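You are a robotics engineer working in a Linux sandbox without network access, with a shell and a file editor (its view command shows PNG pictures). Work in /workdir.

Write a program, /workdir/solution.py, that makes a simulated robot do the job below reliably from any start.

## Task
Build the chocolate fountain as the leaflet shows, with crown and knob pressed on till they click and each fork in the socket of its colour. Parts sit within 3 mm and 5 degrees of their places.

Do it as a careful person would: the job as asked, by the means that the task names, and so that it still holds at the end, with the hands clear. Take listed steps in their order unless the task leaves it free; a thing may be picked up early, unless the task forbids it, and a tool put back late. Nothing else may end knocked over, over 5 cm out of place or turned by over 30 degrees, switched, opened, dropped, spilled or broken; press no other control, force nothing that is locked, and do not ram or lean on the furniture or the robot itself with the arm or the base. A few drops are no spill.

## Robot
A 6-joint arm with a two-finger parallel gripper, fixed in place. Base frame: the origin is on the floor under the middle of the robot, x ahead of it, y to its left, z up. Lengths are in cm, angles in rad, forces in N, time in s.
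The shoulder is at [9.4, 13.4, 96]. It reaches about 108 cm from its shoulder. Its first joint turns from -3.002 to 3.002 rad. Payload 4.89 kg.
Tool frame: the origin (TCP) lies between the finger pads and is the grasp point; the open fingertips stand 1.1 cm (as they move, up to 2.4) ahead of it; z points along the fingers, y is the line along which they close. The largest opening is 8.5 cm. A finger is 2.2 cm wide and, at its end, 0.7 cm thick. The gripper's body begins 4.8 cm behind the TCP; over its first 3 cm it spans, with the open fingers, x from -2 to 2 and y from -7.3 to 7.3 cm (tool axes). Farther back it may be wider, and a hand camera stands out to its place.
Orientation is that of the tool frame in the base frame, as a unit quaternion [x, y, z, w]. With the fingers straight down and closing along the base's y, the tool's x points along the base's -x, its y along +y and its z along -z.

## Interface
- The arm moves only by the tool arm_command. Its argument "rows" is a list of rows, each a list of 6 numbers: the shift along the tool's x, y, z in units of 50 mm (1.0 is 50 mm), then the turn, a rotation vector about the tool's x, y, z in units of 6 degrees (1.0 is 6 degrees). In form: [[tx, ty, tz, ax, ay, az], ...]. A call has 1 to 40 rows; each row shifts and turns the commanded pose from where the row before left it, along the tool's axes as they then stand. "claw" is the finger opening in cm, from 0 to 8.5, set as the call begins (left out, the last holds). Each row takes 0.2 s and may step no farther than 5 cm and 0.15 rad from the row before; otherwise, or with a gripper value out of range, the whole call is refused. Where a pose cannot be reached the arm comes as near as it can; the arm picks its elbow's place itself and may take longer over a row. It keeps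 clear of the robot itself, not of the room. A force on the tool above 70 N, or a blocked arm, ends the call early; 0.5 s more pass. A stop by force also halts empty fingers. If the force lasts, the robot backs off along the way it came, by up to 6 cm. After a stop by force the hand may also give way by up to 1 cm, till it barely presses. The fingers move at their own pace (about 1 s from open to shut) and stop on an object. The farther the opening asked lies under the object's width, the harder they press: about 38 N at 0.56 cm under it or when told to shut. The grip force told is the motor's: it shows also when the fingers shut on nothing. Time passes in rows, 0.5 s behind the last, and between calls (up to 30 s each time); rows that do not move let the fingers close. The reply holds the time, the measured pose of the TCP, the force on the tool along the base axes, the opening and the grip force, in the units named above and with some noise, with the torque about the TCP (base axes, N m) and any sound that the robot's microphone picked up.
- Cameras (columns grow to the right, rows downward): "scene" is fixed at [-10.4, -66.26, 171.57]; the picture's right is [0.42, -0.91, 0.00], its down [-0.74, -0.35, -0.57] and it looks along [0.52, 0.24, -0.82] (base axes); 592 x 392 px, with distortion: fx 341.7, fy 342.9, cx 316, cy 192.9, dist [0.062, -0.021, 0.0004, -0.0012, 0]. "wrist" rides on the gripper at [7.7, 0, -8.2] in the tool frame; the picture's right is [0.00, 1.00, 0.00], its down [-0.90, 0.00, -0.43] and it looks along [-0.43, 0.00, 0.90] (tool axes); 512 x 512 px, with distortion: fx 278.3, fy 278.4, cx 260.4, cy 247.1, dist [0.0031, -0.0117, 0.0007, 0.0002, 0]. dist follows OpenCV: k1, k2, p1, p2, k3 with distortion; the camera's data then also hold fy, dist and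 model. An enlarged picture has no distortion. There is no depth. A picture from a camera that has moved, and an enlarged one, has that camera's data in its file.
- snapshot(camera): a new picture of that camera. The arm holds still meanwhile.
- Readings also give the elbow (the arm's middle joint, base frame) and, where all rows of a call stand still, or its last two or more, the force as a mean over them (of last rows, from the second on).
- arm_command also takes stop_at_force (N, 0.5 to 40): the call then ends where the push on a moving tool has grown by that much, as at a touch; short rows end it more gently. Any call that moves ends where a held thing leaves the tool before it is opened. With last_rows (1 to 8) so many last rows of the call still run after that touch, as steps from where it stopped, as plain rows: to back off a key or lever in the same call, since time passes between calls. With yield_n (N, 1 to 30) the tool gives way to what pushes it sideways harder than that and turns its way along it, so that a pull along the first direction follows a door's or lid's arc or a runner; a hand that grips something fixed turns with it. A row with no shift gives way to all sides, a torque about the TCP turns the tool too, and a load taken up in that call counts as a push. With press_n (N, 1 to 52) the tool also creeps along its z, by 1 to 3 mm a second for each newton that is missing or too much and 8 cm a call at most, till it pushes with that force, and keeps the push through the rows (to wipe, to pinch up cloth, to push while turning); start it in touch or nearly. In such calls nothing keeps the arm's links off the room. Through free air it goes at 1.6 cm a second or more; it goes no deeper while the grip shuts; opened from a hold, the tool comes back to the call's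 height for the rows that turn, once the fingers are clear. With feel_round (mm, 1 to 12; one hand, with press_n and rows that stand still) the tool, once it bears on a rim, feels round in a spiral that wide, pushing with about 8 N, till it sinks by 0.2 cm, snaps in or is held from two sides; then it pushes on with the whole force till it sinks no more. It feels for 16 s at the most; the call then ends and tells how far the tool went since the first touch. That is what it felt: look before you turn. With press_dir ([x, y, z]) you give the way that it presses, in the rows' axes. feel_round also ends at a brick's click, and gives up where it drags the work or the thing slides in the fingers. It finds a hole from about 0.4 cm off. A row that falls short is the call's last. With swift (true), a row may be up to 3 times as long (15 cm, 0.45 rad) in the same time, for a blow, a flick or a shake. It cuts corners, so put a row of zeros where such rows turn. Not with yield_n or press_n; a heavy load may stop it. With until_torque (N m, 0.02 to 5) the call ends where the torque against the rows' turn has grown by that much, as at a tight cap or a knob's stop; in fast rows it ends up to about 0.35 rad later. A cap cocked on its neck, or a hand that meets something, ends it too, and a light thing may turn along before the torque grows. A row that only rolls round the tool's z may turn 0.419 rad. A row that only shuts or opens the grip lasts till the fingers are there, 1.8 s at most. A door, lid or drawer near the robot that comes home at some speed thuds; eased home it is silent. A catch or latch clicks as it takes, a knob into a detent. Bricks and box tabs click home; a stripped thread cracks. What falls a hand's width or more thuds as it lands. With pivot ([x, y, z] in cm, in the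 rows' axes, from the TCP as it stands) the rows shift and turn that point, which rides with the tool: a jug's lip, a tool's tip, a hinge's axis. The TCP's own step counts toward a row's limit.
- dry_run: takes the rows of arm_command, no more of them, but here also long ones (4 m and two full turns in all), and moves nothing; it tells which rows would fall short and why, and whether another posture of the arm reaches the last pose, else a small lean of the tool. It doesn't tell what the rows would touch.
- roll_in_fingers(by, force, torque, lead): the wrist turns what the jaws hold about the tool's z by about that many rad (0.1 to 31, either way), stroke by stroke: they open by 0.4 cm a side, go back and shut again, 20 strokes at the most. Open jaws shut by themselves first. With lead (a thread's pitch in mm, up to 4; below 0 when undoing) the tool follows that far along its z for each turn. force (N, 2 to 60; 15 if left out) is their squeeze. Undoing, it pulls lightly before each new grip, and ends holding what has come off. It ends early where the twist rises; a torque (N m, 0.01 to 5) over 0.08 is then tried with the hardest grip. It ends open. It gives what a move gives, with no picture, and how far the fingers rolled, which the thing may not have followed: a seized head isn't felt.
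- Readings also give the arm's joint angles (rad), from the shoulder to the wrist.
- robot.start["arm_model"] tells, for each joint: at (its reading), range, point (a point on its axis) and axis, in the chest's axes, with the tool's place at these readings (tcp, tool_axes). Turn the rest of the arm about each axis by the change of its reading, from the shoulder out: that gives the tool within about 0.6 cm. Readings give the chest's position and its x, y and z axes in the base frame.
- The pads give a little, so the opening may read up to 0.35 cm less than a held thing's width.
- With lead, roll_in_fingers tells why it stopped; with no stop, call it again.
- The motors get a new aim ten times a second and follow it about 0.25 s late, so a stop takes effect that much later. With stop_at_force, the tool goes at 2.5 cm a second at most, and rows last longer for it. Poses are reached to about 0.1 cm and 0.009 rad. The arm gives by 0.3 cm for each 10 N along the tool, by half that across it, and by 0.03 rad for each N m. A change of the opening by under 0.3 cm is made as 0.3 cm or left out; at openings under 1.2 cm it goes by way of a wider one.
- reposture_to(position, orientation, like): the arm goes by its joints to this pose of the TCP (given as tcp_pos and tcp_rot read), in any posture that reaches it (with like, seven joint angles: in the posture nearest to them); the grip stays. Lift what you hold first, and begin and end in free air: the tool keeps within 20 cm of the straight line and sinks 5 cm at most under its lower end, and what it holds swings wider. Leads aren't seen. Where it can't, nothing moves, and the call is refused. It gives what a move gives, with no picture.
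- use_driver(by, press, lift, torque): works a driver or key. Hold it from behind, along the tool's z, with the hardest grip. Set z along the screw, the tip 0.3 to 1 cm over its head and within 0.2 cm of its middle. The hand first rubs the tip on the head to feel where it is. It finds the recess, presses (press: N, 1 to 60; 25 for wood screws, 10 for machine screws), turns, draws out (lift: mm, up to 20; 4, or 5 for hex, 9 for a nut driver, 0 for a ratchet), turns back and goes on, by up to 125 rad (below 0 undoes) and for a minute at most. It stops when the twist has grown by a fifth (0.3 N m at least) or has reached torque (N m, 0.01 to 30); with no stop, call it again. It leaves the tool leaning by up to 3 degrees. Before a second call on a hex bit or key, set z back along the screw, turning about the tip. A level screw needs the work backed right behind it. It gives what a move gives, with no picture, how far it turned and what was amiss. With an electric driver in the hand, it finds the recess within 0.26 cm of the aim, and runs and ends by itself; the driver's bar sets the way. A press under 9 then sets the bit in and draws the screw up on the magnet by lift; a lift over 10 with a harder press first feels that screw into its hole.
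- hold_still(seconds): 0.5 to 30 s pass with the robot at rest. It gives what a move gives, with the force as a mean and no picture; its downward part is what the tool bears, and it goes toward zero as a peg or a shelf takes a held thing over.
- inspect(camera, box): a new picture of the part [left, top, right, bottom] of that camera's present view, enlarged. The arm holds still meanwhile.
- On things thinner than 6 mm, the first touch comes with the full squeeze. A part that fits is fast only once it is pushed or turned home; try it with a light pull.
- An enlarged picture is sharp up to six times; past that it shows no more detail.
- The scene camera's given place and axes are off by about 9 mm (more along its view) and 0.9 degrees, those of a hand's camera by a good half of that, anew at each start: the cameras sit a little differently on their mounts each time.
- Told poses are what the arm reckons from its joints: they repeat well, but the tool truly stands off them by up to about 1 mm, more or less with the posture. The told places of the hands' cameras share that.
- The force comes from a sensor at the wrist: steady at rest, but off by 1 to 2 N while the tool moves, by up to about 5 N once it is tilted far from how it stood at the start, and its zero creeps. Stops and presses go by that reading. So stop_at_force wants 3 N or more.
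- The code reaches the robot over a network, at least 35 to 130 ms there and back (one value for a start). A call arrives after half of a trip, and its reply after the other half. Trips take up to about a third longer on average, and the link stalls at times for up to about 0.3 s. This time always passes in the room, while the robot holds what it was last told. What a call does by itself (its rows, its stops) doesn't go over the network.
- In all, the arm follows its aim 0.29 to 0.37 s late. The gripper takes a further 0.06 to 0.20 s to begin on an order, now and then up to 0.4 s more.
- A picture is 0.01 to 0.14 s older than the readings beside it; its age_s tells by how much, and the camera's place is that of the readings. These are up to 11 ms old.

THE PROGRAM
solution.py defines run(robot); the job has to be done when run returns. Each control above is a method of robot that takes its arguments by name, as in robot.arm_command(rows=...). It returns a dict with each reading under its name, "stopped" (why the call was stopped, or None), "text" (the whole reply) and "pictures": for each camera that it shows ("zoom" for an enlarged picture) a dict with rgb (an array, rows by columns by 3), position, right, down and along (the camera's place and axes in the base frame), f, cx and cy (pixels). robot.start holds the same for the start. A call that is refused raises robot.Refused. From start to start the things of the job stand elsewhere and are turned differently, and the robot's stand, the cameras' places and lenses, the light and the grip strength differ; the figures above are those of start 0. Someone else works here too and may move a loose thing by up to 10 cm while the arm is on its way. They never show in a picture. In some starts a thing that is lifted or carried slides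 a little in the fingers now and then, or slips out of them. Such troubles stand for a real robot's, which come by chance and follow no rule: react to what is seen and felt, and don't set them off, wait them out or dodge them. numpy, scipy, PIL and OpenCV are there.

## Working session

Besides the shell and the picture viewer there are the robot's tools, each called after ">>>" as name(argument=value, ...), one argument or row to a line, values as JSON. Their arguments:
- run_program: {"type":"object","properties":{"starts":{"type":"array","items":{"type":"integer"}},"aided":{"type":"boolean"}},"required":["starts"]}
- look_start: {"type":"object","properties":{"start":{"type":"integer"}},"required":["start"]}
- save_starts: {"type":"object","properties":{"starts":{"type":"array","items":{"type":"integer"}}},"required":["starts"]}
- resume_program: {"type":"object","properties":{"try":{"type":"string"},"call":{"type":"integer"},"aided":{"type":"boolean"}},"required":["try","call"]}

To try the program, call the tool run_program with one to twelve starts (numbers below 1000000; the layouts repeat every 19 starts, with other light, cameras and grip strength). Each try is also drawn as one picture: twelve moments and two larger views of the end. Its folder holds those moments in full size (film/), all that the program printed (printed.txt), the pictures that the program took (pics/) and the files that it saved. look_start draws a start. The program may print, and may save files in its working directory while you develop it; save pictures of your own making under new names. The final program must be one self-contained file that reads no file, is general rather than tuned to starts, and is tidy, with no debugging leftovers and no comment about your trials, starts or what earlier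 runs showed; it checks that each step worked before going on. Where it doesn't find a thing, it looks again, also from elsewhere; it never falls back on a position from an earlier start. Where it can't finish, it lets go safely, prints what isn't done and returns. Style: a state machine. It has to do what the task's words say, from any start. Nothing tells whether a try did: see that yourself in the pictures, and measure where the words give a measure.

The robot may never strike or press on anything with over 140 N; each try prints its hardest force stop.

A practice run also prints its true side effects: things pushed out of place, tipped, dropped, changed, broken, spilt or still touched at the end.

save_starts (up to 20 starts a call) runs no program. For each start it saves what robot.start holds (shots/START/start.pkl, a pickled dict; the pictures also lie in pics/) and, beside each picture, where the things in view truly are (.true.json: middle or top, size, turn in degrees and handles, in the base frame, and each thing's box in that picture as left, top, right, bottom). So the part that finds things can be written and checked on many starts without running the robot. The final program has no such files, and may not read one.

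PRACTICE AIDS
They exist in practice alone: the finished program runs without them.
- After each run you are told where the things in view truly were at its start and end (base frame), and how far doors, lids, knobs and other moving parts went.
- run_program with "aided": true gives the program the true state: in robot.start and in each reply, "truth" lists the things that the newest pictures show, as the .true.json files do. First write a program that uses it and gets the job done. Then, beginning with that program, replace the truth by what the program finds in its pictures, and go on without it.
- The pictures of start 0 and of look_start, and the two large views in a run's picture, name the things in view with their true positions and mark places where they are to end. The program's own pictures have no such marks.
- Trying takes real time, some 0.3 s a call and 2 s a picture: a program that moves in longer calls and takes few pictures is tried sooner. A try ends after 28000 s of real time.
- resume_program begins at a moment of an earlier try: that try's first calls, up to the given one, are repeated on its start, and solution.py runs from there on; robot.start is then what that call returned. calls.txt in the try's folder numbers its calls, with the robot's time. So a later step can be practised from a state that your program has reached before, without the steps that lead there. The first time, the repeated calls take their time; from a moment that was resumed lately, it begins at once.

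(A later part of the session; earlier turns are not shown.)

View /workdir/runs/054_start201/film.png

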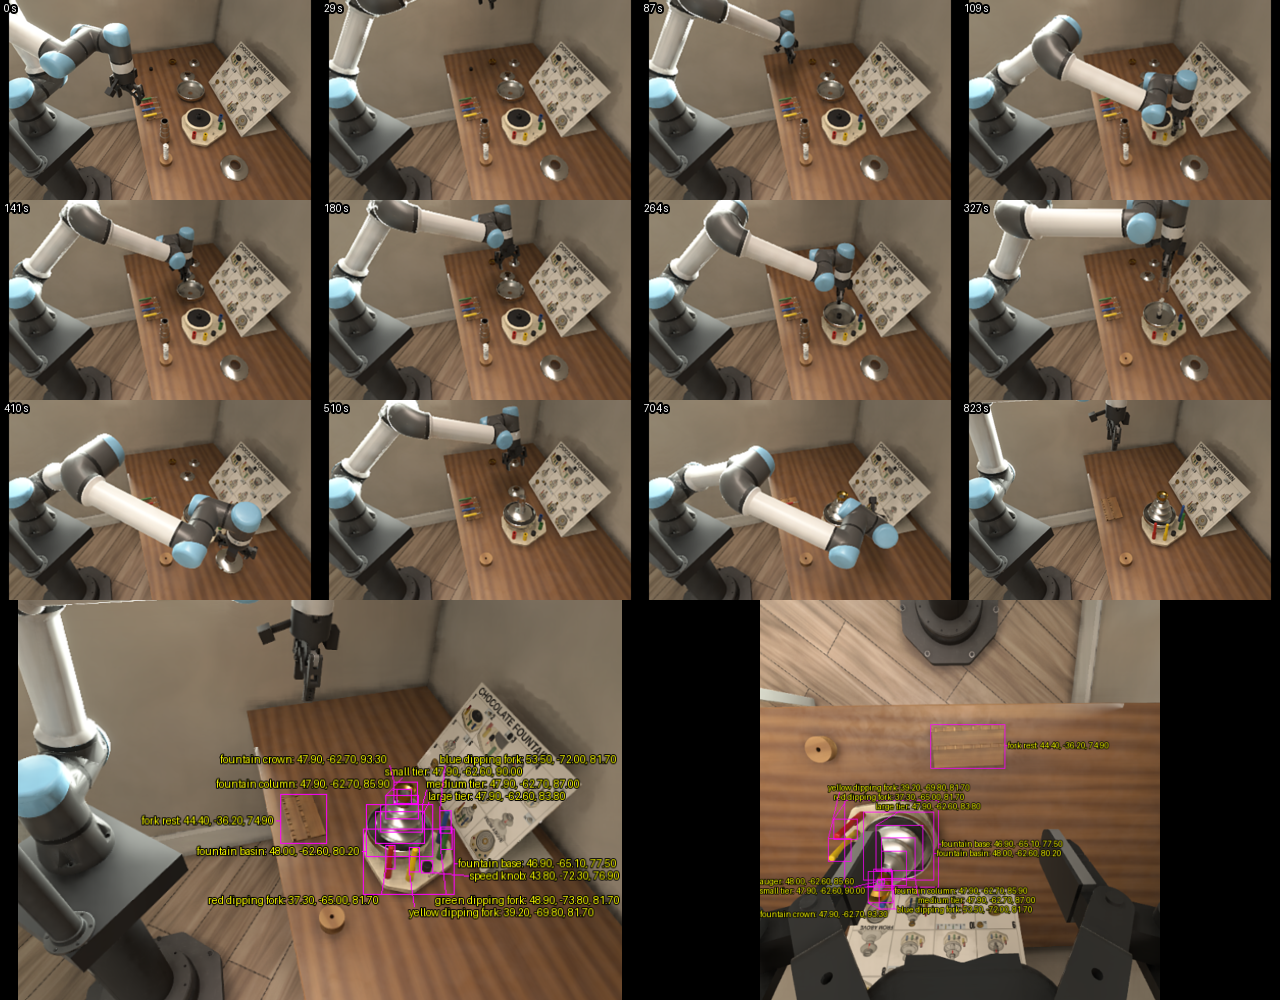

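```bash
cd /workdir; ls runs/054_start201 runs/054_start201/film; ls runs/054_start201/pics | tail -8; sed -n 520,1000p solution.py
```

```text
runs/054_start201:
calls.txt
film
film.png
pics
printed.txt
solution.py

runs/054_start201/film:
00_0s.png
01_29s.png
02_87s.png
03_109s.png
04_141s.png
05_180s.png
06_264s.png
07_327s.png
08_410s.png
09_510s.png
10_704s.png
11_823s.png
525_zoom.json
525_zoom.png
529_zoom.json
529_zoom.png
532_zoom.json
532_zoom.png
535_zoom.json
535_zoom.png

    def gaps_beside(self, points):
        """The gap between each point and the nearest thing other than the table."""
        drums = self.drums
        aside = np.hypot(points[..., :1] - drums[:, 0], points[..., 1:2] - drums[:, 1]) - drums[:, 2]
        above = points[..., 2:] - drums[:, 3]
        if self.base is not None:
            aside = np.append(aside, beside_plate(self.base, points)[..., None] - self.PLATE_MARGIN, -1)
            above = np.append(above, points[..., 2:] - TABLE - PLATE_TOP, -1)
        gap = np.hypot(np.maximum(aside, 0), np.maximum(above, 0)) + np.minimum(np.maximum(aside, above), 0)
        gap = gap.min(-1)
        for frame, half_size in self.slabs:
            beyond = np.abs(apply(inverse(frame), points)) - half_size
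            gap = np.minimum(gap, np.linalg.norm(np.maximum(beyond, 0), axis=-1))
        return gap

    def gaps(self, balls):
        """The gap between each ball and whatever is nearest to it. The fingers' small balls may near the table."""
        over_table = balls[..., 2] - TABLE + np.where(balls[..., 3] < 0.5, 2.0, 0.0)
        return np.minimum(self.gaps_beside(balls[..., :3]), over_table) - balls[..., 3]

    def arm_gaps(self, tools, balls):
        """For each tool pose the gaps of the arm's links and of the balls that the tool carries."""
        return np.hstack([self.gaps(solve_arm(tools)[2]) - 1.0, self.gaps(carry_balls(np.asarray(tools), balls))])

    def crowding(self, tools, opening, rise=0.0):
        """A cost for working at each pose and that much above it; infinite where the arm can't."""
        room, joints, _ = solve_arm(tools)
        cost = 0.5 * np.abs(joints[:, 5]) + 10 * np.maximum(0.3 - room, 0)
        for height in {0.0, rise / 2, rise}:
            raised = [shifted(tool, UP * height) for tool in tools]
            gaps = self.arm_gaps(raised, hand_balls(opening))
            possible = (gaps.min(1) > 0.1) & (solve_arm(raised)[0] > 0.03)
            cost += np.where(possible, (np.maximum(3 - gaps, 0) ** 3).sum(1) / 4, np.inf)
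        return cost

    def clear_above(self, tool, balls, least):
        """The lowest pose straight over the tool at which the hand and its load are free of everything."""
        tools = [shifted(tool, UP * height) for height in np.arange(least, 21.0)]
        tools = [above for above, room in zip(tools, solve_arm(tools)[0]) if room > -0.05] or [tool]
        return tools[np.argmax(self.arm_gaps(tools, balls).min(1) > 0.7)]

    def route(self, start, goal, balls):
        """The lowest way up, across and down that keeps well clear of everything, or None."""
        end_gaps = np.maximum(self.arm_gaps([start, goal], balls).min(1), -0.5) - 0.1
        least_room = min(solve_arm([start])[0][0], 0.0) - 0.05
        best, least_lack = None, self.WIDE_BERTH - 0.6
        for rise in (0, 3, 6, 10, 15, 21, 28):
            for draw_in in (0, 6, 14):
                corners = [shifted(end, -draw_in * level(azimuth(end[:3, 3]))) for end in (start, goal)]
                for corner in corners:
                    corner[2, 3] = max(start[2, 3], goal[2, 3]) + rise
                if solve_arm(corners)[0].min() < least_room:
                    continue
                path = straight(start, corners[0], 3) + swung(*corners, 3.5) + straight(corners[1], goal, 3)
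                room, joints, _ = solve_arm([start, *path])
                if room.min() < least_room or np.abs(np.diff(joints, axis=0)).max() > 0.8:
                    continue
                away = np.linalg.norm(np.array(path)[:, None, :3, 3] - [start[:3, 3], goal[:3, 3]], axis=2)
                wanted = np.minimum((end_gaps + 0.25 * away).min(1), self.WIDE_BERTH)
                gaps = self.arm_gaps(path, balls).min(1)
                if (gaps >= wanted).all():
                    return path
                if (gaps >= np.minimum(wanted, 0.5)).all() and (wanted - gaps).max() < least_lack:
                    best, least_lack = path, (wanted - gaps).max()
        return best

    def low_route(self, start, goal, balls):
        """A route that keeps to the start's height till something is in the way, so that a load can't fall far."""
        way = swung(start, pose((*goal[:2, 3], start[2, 3]), goal[:3, :3]), 3.5)
        clear = (self.arm_gaps(way, balls).min(1) > self.WIDE_BERTH) & (solve_arm(way)[0] > 0)
        low = way[:max(np.append(clear, False).argmin() - 2, 0)]
        onwards = self.route([start, *low][-1], goal, balls)
        return low + onwards if onwards else self.route(start, goal, balls)


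class Arm:
    """Moves the tool. The robot's rows count from the commanded pose, so that pose is tracked here."""

    def __init__(self, robot):
        self.robot, self.sounds = robot, []
        self.read(robot.start)
        self.aim = self.tool.copy()
        self.opening = self.width

    def read(self, reply):
        self.tool = pose(reply["tcp_pos"], Rotation.from_quat(reply["tcp_rot"]).as_matrix())
        self.width, self.stopped = reply["width"], reply["stopped"] or ""
        self.sounds += [sound.strip() for sound in (reply.get("heard") or "").split(",") if sound]

    def rows_to(self, path):
        return [[*(apply(inverse(a), b[:3, 3]) / 5).tolist(), *(turn_between(a, b) / math.radians(6)).tolist()]
                for a, b in zip([self.aim, *path], path)]

    def reaches(self, path):
        """Asks the robot itself whether it can run through these poses."""
        sparse = path[::-math.ceil(len(path) / 40)][::-1]
        try:
            return "would fall short" not in self.robot.dry_run(rows=self.rows_to(sparse))
        except self.robot.Refused:
            return False

    def follow(self, path, **options):
        """Runs through the poses; returns whether the arm got to the last one unhindered."""
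        for first in range(0, len(path), 40):
            piece = path[first:first + 40]
            self.read(self.robot.arm_command(rows=self.rows_to(piece), **options))
            self.aim = piece[-1].copy()
            if self.stopped:
                self.aim = self.tool.copy()
                if "left the tool" in self.stopped:
                    raise Trouble("it slipped out of the fingers")
                return False
        return True

    def travel(self, path):
        """A move through free air, where the commanded pose ends within the motors' rounding of the measured one."""
        if path is None:
            raise Trouble("there is no clear way for the arm")
        if not self.follow([*path, path[-1]]):
            raise Trouble(f"the arm was stopped on its way ({self.stopped})")
        offset = np.clip(self.aim[:3, 3] - self.tool[:3, 3], -0.06, 0.06)
        twist = np.clip(turn_between(self.tool, self.aim), -0.006, 0.006)
        self.aim = pose(self.tool[:3, 3] + offset, self.tool[:3, :3] @ turn(twist))

    def rise(self, height, stride=1.5):
        self.travel(straight(self.aim, shifted(self.aim, UP * height), stride))

    def settle(self, goal):
        """Moves to a goal nearby and takes out what is left of the error."""
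        for _ in range(3):
            self.travel(straight(self.aim, goal, 1.5))
            if np.abs(self.tool[:3, 3] - goal[:3, 3]).max() < 0.08:
                return
        if distance(self.tool[:3, 3], goal[:3, 3]) > 0.3:
            raise Trouble("the arm does not reach its aim")

    def feel(self, goal, force, stride):
        """Moves towards the goal till it meets that force; returns whether it met it."""
        return not self.follow(straight(self.aim, goal, stride), stop_at_force=force)

    def bear_down(self, path, **options):
        """Runs through the poses while it presses lightly downwards."""
        self.follow(path, press_n=6, press_dir=(-UP @ self.tool[:3, :3]).tolist(), **options)
        self.aim = self.tool.copy()

    def feel_round(self):
        """Circles till the held part sinks."""
        self.bear_down([self.aim] * 3, feel_round=4)

    def wipe(self, way):
        self.bear_down([self.aim] * 5 + straight(self.aim, shifted(self.aim, way), 0.3), stop_at_force=15)

    def set_fingers(self, opening):
        self.opening = opening
        self.follow([self.aim] * 2, claw=float(opening))

    def wait(self, seconds):
        self.read(self.robot.hold_still(seconds=seconds))


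# ---------------------------------------------------------------- pictures

def nudges(steps):
    """Poses for rows of three shifts and a rotation vector."""
    steps = np.atleast_2d(steps)
    matrices = np.tile(np.eye(4), (len(steps), 1, 1))
    matrices[:, :3, :3], matrices[:, :3, 3] = turn(steps[:, 3:]), steps[:, :3]
    return matrices


def sample(image, pixels):
    pixels = pixels.astype(np.float32)
    return cv2.remap(image, pixels[..., 0], pixels[..., 1], cv2.INTER_LINEAR)


def doubled(vectors):
    """Vectors at twice their angle, so that opposite ones become alike."""
    x, y = vectors[..., 0], vectors[..., 1]
    return np.stack([x * x - y * y, 2 * x * y], -1)


def edge_field(shades, faint=0.12):
    """The doubled direction of the gradient: of length 1 on a clear edge and near 0 elsewhere."""
    dx, dy = (cv2.Sobel(shades, cv2.CV_32F, *order) / 8 for order in ((1, 0), (0, 1)))
    xx, yy, xy = (cv2.transform(product, np.ones((1, 3))) for product in (dx * dx, dy * dy, dx * dy))
    return np.dstack([xx - yy, 2 * xy]) / (xx + yy + faint ** 2)[..., None]


def likeness(tone, colour):
    """From 0 to 1: how well a tone agrees with a colour in any light."""
    shade, bright, spread = np.float32(colour)
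    offset, way = (tone - shade) / spread, (bright - shade) / spread
    offset -= np.clip(offset @ way / (way @ way), 0, 1)[..., None] * way
    return np.exp(-0.5 * np.einsum("...k,...k", offset, offset))


# The light flanks of the open finger pads, in the tool frame.
PAD_FLANKS = [Facet([(1.1, side * y, z) for y, z in ((4.45, -2.58), (4.97, -2.58), (4.97, 0.92), (4.45, 0.92))])
              for side in (-1, 1)]


def hand_blocks(opening):
    """What the hand's camera sees of the hand, in the tool frame."""
    tip, half = tip_reach(opening), opening / 2
    pad = [(1.15, half + out, tip - back) for out in (0.1, 0.8) for back in (0, 3.9)] + [(0.8, half + 1.5, tip - 0.9)]
    links = [(1.4, half + 0.3, tip - 3.2), (1.4, half + 2.6, tip - 2.9), (2.0, half / 3 + 5.6, -5.6),
             (2.0, half / 3 + 4.5, -8.5), (2.0, 1.2, -7.0)]
    palm = [(2.2, 0, -4.9), (2.2, 3.5, -4.9), (3.8, 0, -7.5), (3.8, 3.8, -7.5)]
    return [Block(np.vstack([np.array(corners) * [x, side, 1] for x in (-1, 1)]))
            for corners in (pad, links, palm) for side in (-1, 1)]


class Camera:
    """The hand's camera. Its mount starts as the robot tells it and is corrected by calibration. Its colour
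    cast is read off the grey hand."""

    HAND_GREY = (0.05, -0.09)

    def __init__(self, robot, arm):
        self.robot, self.arm = robot, arm
        self.lens = robot.start["pictures"]["wrist"]
        axes = np.column_stack([self.lens[axis] for axis in ("right", "down", "along")])
        self.mount, self.cast = inverse(arm.tool) @ pose(self.lens["position"], axes), np.zeros(3, np.float32)
        first = Picture(self, self.lens, arm.tool, arm.width)
        hand = np.argwhere(first.free[::4, ::4] == 0)[None, :, ::-1] * 4
        self.cast[:2] = np.median(first.tones(hand)[0, :, :2], 0) - self.HAND_GREY

    def wide(self):
        data = self.robot.snapshot(camera="wrist")["pictures"]["wrist"]
        return Picture(self, data, self.arm.tool, self.arm.width)

    def close(self, points, margin):
        """An enlarged picture of the points and that much round them."""
        seen = apply(inverse(self.arm.tool @ self.mount), points)
        scale = self.lens["f"] / np.maximum(seen[:, 2:], 3)
        pixels = seen[:, :2] * scale + [self.lens["cx"], self.lens["cy"]]
        last = min(self.lens["rgb"].shape[:2]) - 1
        low, high = np.clip([(pixels - margin * scale).min(0), (pixels + margin * scale).max(0)], 0, last)
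        size = max(last / 5, (high - low).max())
        low = np.clip((low + high - size) / 2, 0, last - size)
        data = self.robot.inspect(camera="wrist", box=[int(end) for end in (*low, *(low + size))])["pictures"]["zoom"]
        return Picture(self, data, self.arm.tool, self.arm.width)


class Picture:
    def __init__(self, camera, data, tool, opening):
        self.camera, self.tool, self.hand = camera, tool, hand_blocks(opening)
        self.lens = np.array([[data["f"], 0, data["cx"]], [0, data.get("fy", data["f"]), data["cy"]], [0, 0, 1]])
        self.rgb = cv2.undistort(np.ascontiguousarray(data["rgb"]), self.lens, np.array(data.get("dist", [0.0] * 5)))
        self.shades = cv2.GaussianBlur(np.sqrt(self.rgb.astype(np.float32) + 4), (0, 0), 0.9)
        self.edges = edge_field(self.shades)

    @property
    def frame(self):
        return self.tool @ self.camera.mount

    @property
    def eye(self):
        return self.frame[:3, 3]

    def project(self, points, frame=None):
        matrix = (self.lens @ inverse(self.frame if frame is None else frame)[:3]).astype(points.dtype)
        seen = apply(matrix, points)
        return seen[..., :2] / np.maximum(seen[..., 2:], 0.5)

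    def scale(self, points):
        """Pixels to the cm at these points."""
        return self.lens[0, 0] / np.maximum((points - self.eye) @ self.frame[:3, 2], 3)

    def tones(self, pixels):
        """Red and blue against green, and the brightness, all as logarithms."""
        red, green, blue = np.moveaxis(np.log(sample(self.rgb, pixels) + np.float32(8)), -1, 0)
        return np.stack([red - green, blue - green, (red + green + blue) / 3], -1) - self.camera.cast

    def without(self, mask, corners):
        pixels = self.project(corners).round().astype(np.int32)
        return cv2.fillConvexPoly(mask.copy(), cv2.convexHull(pixels), 0)

    @cached_property
    def free(self):
        """1 where neither the hand nor the picture's border is in the way."""
        mask = np.pad(np.ones(np.subtract(self.rgb.shape[:2], 2), np.uint8), 1)
        for block in self.hand:
            mask = self.without(mask, apply(self.tool, block.corners))
        return cv2.erode(mask, np.ones((9, 9)))

    def shows(self, point):
        return bool(sample(self.free, self.project(point)[None, None])[0, 0])

    def outline(self, shapes, at, others):
        """The edge points that should show, in the shapes' frame, and the edges' normals in the picture."""
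        points, directions = outline(shapes, at, self.eye, [(self.hand, self.tool), *others])
        pixels = self.project(apply(at, points))
        along = self.project(apply(at, points + 0.01 * directions)) - pixels
        shown = ((pixels > 4) & (pixels < np.array(self.rgb.shape[1::-1]) - 5)).all(1)
        return points[shown], unit(along[shown, ::-1] * [1, -1])

    def nearest_edges(self, pixels, normals, reach):
        """How far along each normal the best edge lies, and how clear it is (0 to 1)."""
        offsets = np.arange(-math.ceil(reach) - 1.5, math.ceil(reach) + 1.6, 0.5)
        probes = pixels[:, None] + offsets[:, None] * normals[:, None]
        shades = sample(self.shades, probes)
        slope = np.linalg.norm(shades[:, 2:] - shades[:, :-2], axis=2)
        clear = (sample(self.edges, probes[:, 2:-2]) * doubled(normals)[:, None]).sum(2)
        left, middle, right = slope[:, :-2], slope[:, 1:-1], slope[:, 2:]
        peaks = (middle > left) & (middle >= right) & (np.abs(offsets[2:-2]) <= reach)
        merit = peaks * np.maximum(clear, 0) * middle ** 0.3 * np.exp(-(offsets[2:-2] / reach) ** 2)
        best = np.arange(len(pixels)), merit.argmax(1)
        fine = 0.25 * (left - right)[best] / np.minimum((left - 2 * middle + right)[best], -1e-6)
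        return offsets[2:-2][best[1]] + np.clip(fine, -0.25, 0.25), np.maximum(clear * peaks, 0)[best]


def colour_share(pictures, points, colour):
    """How well the pictures show that colour at the points."""
    shares = []
    for picture in pictures:
        pixels = picture.project(points)[None]
        shares += likeness(picture.tones(pixels), colour)[sample(picture.free, pixels) > 0].tolist()
    return np.mean(shares) if shares else 0.0


@dataclass
class Match:
    at: np.ndarray
    support: float  # the share of its outline that lies on edges of the pictures
    points: int     # how much outline there was to see


def best_of(matches):
    return max(matches, key=lambda match: match.support)


def refine(pictures, shapes, guess, frame, slack, others=()):
    """Draws the shapes' outline onto the pictures' edges. slack is how far the guess may be off: three
    shifts and three turns in the axes of frame."""
    loose, change = np.flatnonzero(slack), np.zeros(6)
    prior = np.array(slack, float)[loose] ** -2
    for reach in (0.25, 0.15, 0.1, 0.07, None):
        at, *trials = frame @ nudges([change, *(change + 1e-4 * np.eye(6)[loose])]) @ inverse(frame) @ guess
        rows = []
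        for picture in pictures:
            points, normals = picture.outline(shapes, at, others)
            if len(points) < 8:
                continue
            pixels, scale = picture.project(apply(at, points)), picture.scale(apply(at, points)).mean()
            offsets, clear = picture.nearest_edges(pixels, normals, max(1.5, (reach or 0.06) * scale))
            slopes = [((picture.project(apply(trial, points)) - pixels) * normals).sum(1) / 1e-4 for trial in trials]
            rows.append(np.column_stack([clear, np.column_stack([offsets, *slopes]) / max(0.5, 0.03 * scale)]))
        if not rows:
            return Match(guess, 0.0, 0)
        table = np.vstack(rows)
        clear, offsets, slopes = table[:, 0], table[:, 1], table[:, 2:]
        if reach is None:
            return Match(at, float((clear > 0.5).sum() / max(len(clear), 40)), len(clear))
        step = np.zeros(len(loose))
        for softness in (16, 6, 2, 1):
            weights = 0.1 * clear ** 2 / (1 + (offsets - slopes @ step) ** 2 / softness)
            step = np.linalg.solve(slopes.T * weights @ slopes + np.diag(prior),
                                   slopes.T * weights @ offsets - prior * change[loose])
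        change[loose] += step


def locate(pictures, shapes, guess, frame, ranges, slack, others=(), tries=4):
    """Tries the shapes at a grid of poses round the guess and refines the best few. ranges maps an axis
    (0 to 2 shifts, 3 to 5 turns, in the axes of frame) to the values to try."""
    grid = np.meshgrid(*ranges.values(), indexing="ij")
    steps = np.zeros((grid[0].size, 6))
    steps[:, list(ranges)] = np.stack(grid, -1).reshape(len(steps), -1)
    trials = frame @ nudges(steps) @ inverse(frame) @ guess
    scores = np.zeros(len(trials))
    for picture in pictures:
        points, normals = picture.outline(shapes, guess, others)
        if len(points) < 8:
            continue
        points, normals = (values[::1 + len(points) // 300] for values in (points, normals))
        blur = max(0.6, 0.06 * picture.scale(apply(guess, points)).mean())
        edges = cv2.GaussianBlur(picture.edges, (0, 0), blur)
        for first in range(0, len(trials), 300):
            some = trials[first:first + 300]
            pixels = picture.project(points @ some[:, :3, :3].transpose(0, 2, 1) + some[:, None, :3, 3])
            scores[first:first + 300] += (sample(edges, pixels) * doubled(normals)).sum((1, 2))
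    peaks = np.flatnonzero(scores == maximum_filter(scores.reshape(grid[0].shape), 3).ravel())
    matches = [refine(pictures, shapes, trials[k], frame, slack, others)
               for k in peaks[np.argsort(-scores[peaks])[:tries]]]
    most = max(match.points for match in matches)
    return max(matches, key=lambda match: match.support * math.sqrt(match.points / max(most, 1)))


# ---------------------------------------------------------------- searching the table

WORKPLACE = (55.0, -45.0), 70.0
LEAFLET_SIZE, LEAFLET_LEAN = np.array([1.6, 43.0, 33.0]), 0.6


class TopView:
    """Pictures laid onto level planes and blended: a map of a square of the table. A screen's corners mark
    something that is left out of each picture."""

    CELL = 0.25
    MOST_LAYERS = 5  # that are kept in memory

    def __init__(self, pictures, middle, reach, screen=None):
        self.pictures, self.layers = pictures, {}
        self.masks = [picture.free if screen is None else picture.without(picture.free, screen) for picture in pictures]
        steps = np.arange(-reach, reach, self.CELL)
        self.spots = np.dstack(np.meshgrid(middle[0] + steps, middle[1] + steps, [TABLE])).astype(np.float32)

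    def layer(self, height):
        """The edge field and the tones on the plane that high over the table."""
        if height not in self.layers:
            if len(self.layers) == self.MOST_LAYERS:
                del self.layers[next(iter(self.layers))]
            points, edges, tone, total = self.spots + np.float32(UP * height), 0, 0, 1e-3
            for picture, mask in zip(self.pictures, self.masks):
                pixels = picture.project(points)
                steep = np.maximum(unit(np.float32(picture.eye) - points)[..., 2], 0)
                weight = (sample(mask, pixels) * steep ** 4)[..., None]
                edges += weight * edge_field(sample(picture.shades, pixels), 0.25)
                tone += weight * picture.tones(pixels)
                total += weight
            self.layers[height] = edges / total, tone / total
        return self.layers[height]

    def gather(self, points, weights, maps):
        """For each spot, the mean of weights times maps(layer) at the points, counted from that spot."""
        half = int(np.abs(points[:, :2]).max() / self.CELL) + 2
        heights, total = np.round((points[:, 2] - TABLE) * 2) / 2, 0
        for height in np.unique(heights):
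            kernel = np.zeros((2 * half + 1, 2 * half + 1, weights.shape[1]), np.float32)
            column, row = (np.round(points[heights == height, :2] / self.CELL).astype(int) + half).T
            np.add.at(kernel, (row, column), weights[heights == height] / len(points))
            for k, values in enumerate(maps(*self.layer(height))):
                total += cv2.filter2D(values, -1, kernel[..., k], borderType=cv2.BORDER_CONSTANT)
        return total

    def edge_match(self, points, directions):
        return self.gather(points, -doubled(directions), lambda edges, _: cv2.split(edges))

    def colour_match(self, points, colour):
        return self.gather(points, np.ones((len(points), 1)), lambda _, tone: [likeness(tone, colour)])

    def match(self, shapes, at, coloured, colour):
        """For each spot, how well shapes that rest like this fit there in outline and colour."""
        points, directions = outline(shapes, at, at[:3, 3] + [0.1, 0, 500])
        points = apply(at, points)
        if lies(at):
            points[:, 2] = coloured[:, 2].mean()
        return self.edge_match(points, directions @ at[:3, :3].T) * (0.25 + self.colour_match(coloured, colour))

    def nearest_pictures(self, point):
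        showing = (picture for picture in self.pictures if picture.shows(point))
        return sorted(showing, key=lambda picture: distance(picture.eye, point))[:3]

    def read(self, scores, points):
        return sample(scores, (points - self.spots[0, 0]) / self.CELL)

    def peaks(self, scores, count):
        """The best spots, as shifts from the origin, and their scores."""
        found = np.flatnonzero(scores == cv2.dilate(scores, np.ones((11, 11))))
        found = found[np.argsort(-scores.ravel()[found])[:count]]
        return [(self.spots.reshape(-1, 3)[k] * [1, 1, 0], float(scores.ravel()[k])) for k in found]


def spot_base(picture):
    """The best fit of the base in one picture: first its round housing, then the turn that suits its sockets."""
    view = TopView([picture], *WORKPLACE)
    scores = view.match(HOUSING, upright(UP * TABLE), circle(6.4, TABLE + 4.2, 24), WHITE)
    hub = view.peaks(scores, 1)[0][0] + UP * TABLE
    ring = circle(0.93, TABLE + 6, 24)
    scores = view.edge_match(ring, unit(np.cross(UP, ring)))
    scores += sum(view.colour_match(ring * [0.8, 0.8, 1], colour) for colour in COLOURS.values())
    guesses = [upright(hub, yaw) for yaw in span(math.pi, 0.03)]
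    sockets = np.array([apply(guess, [(*spot, 0) for spot in SOCKETS]) for guess in guesses])
    best = view.read(cv2.dilate(scores, np.ones((3, 3))), sockets).sum(1).argmax()
    return sight_base(picture, guesses[best], 0.8)


def sight_base(picture, guess, reach):
    """Fits the base in one picture, letting it be off in all the ways that a wrong camera mount would show."""
    middle = apply(guess, BASE_MIDDLE)
```

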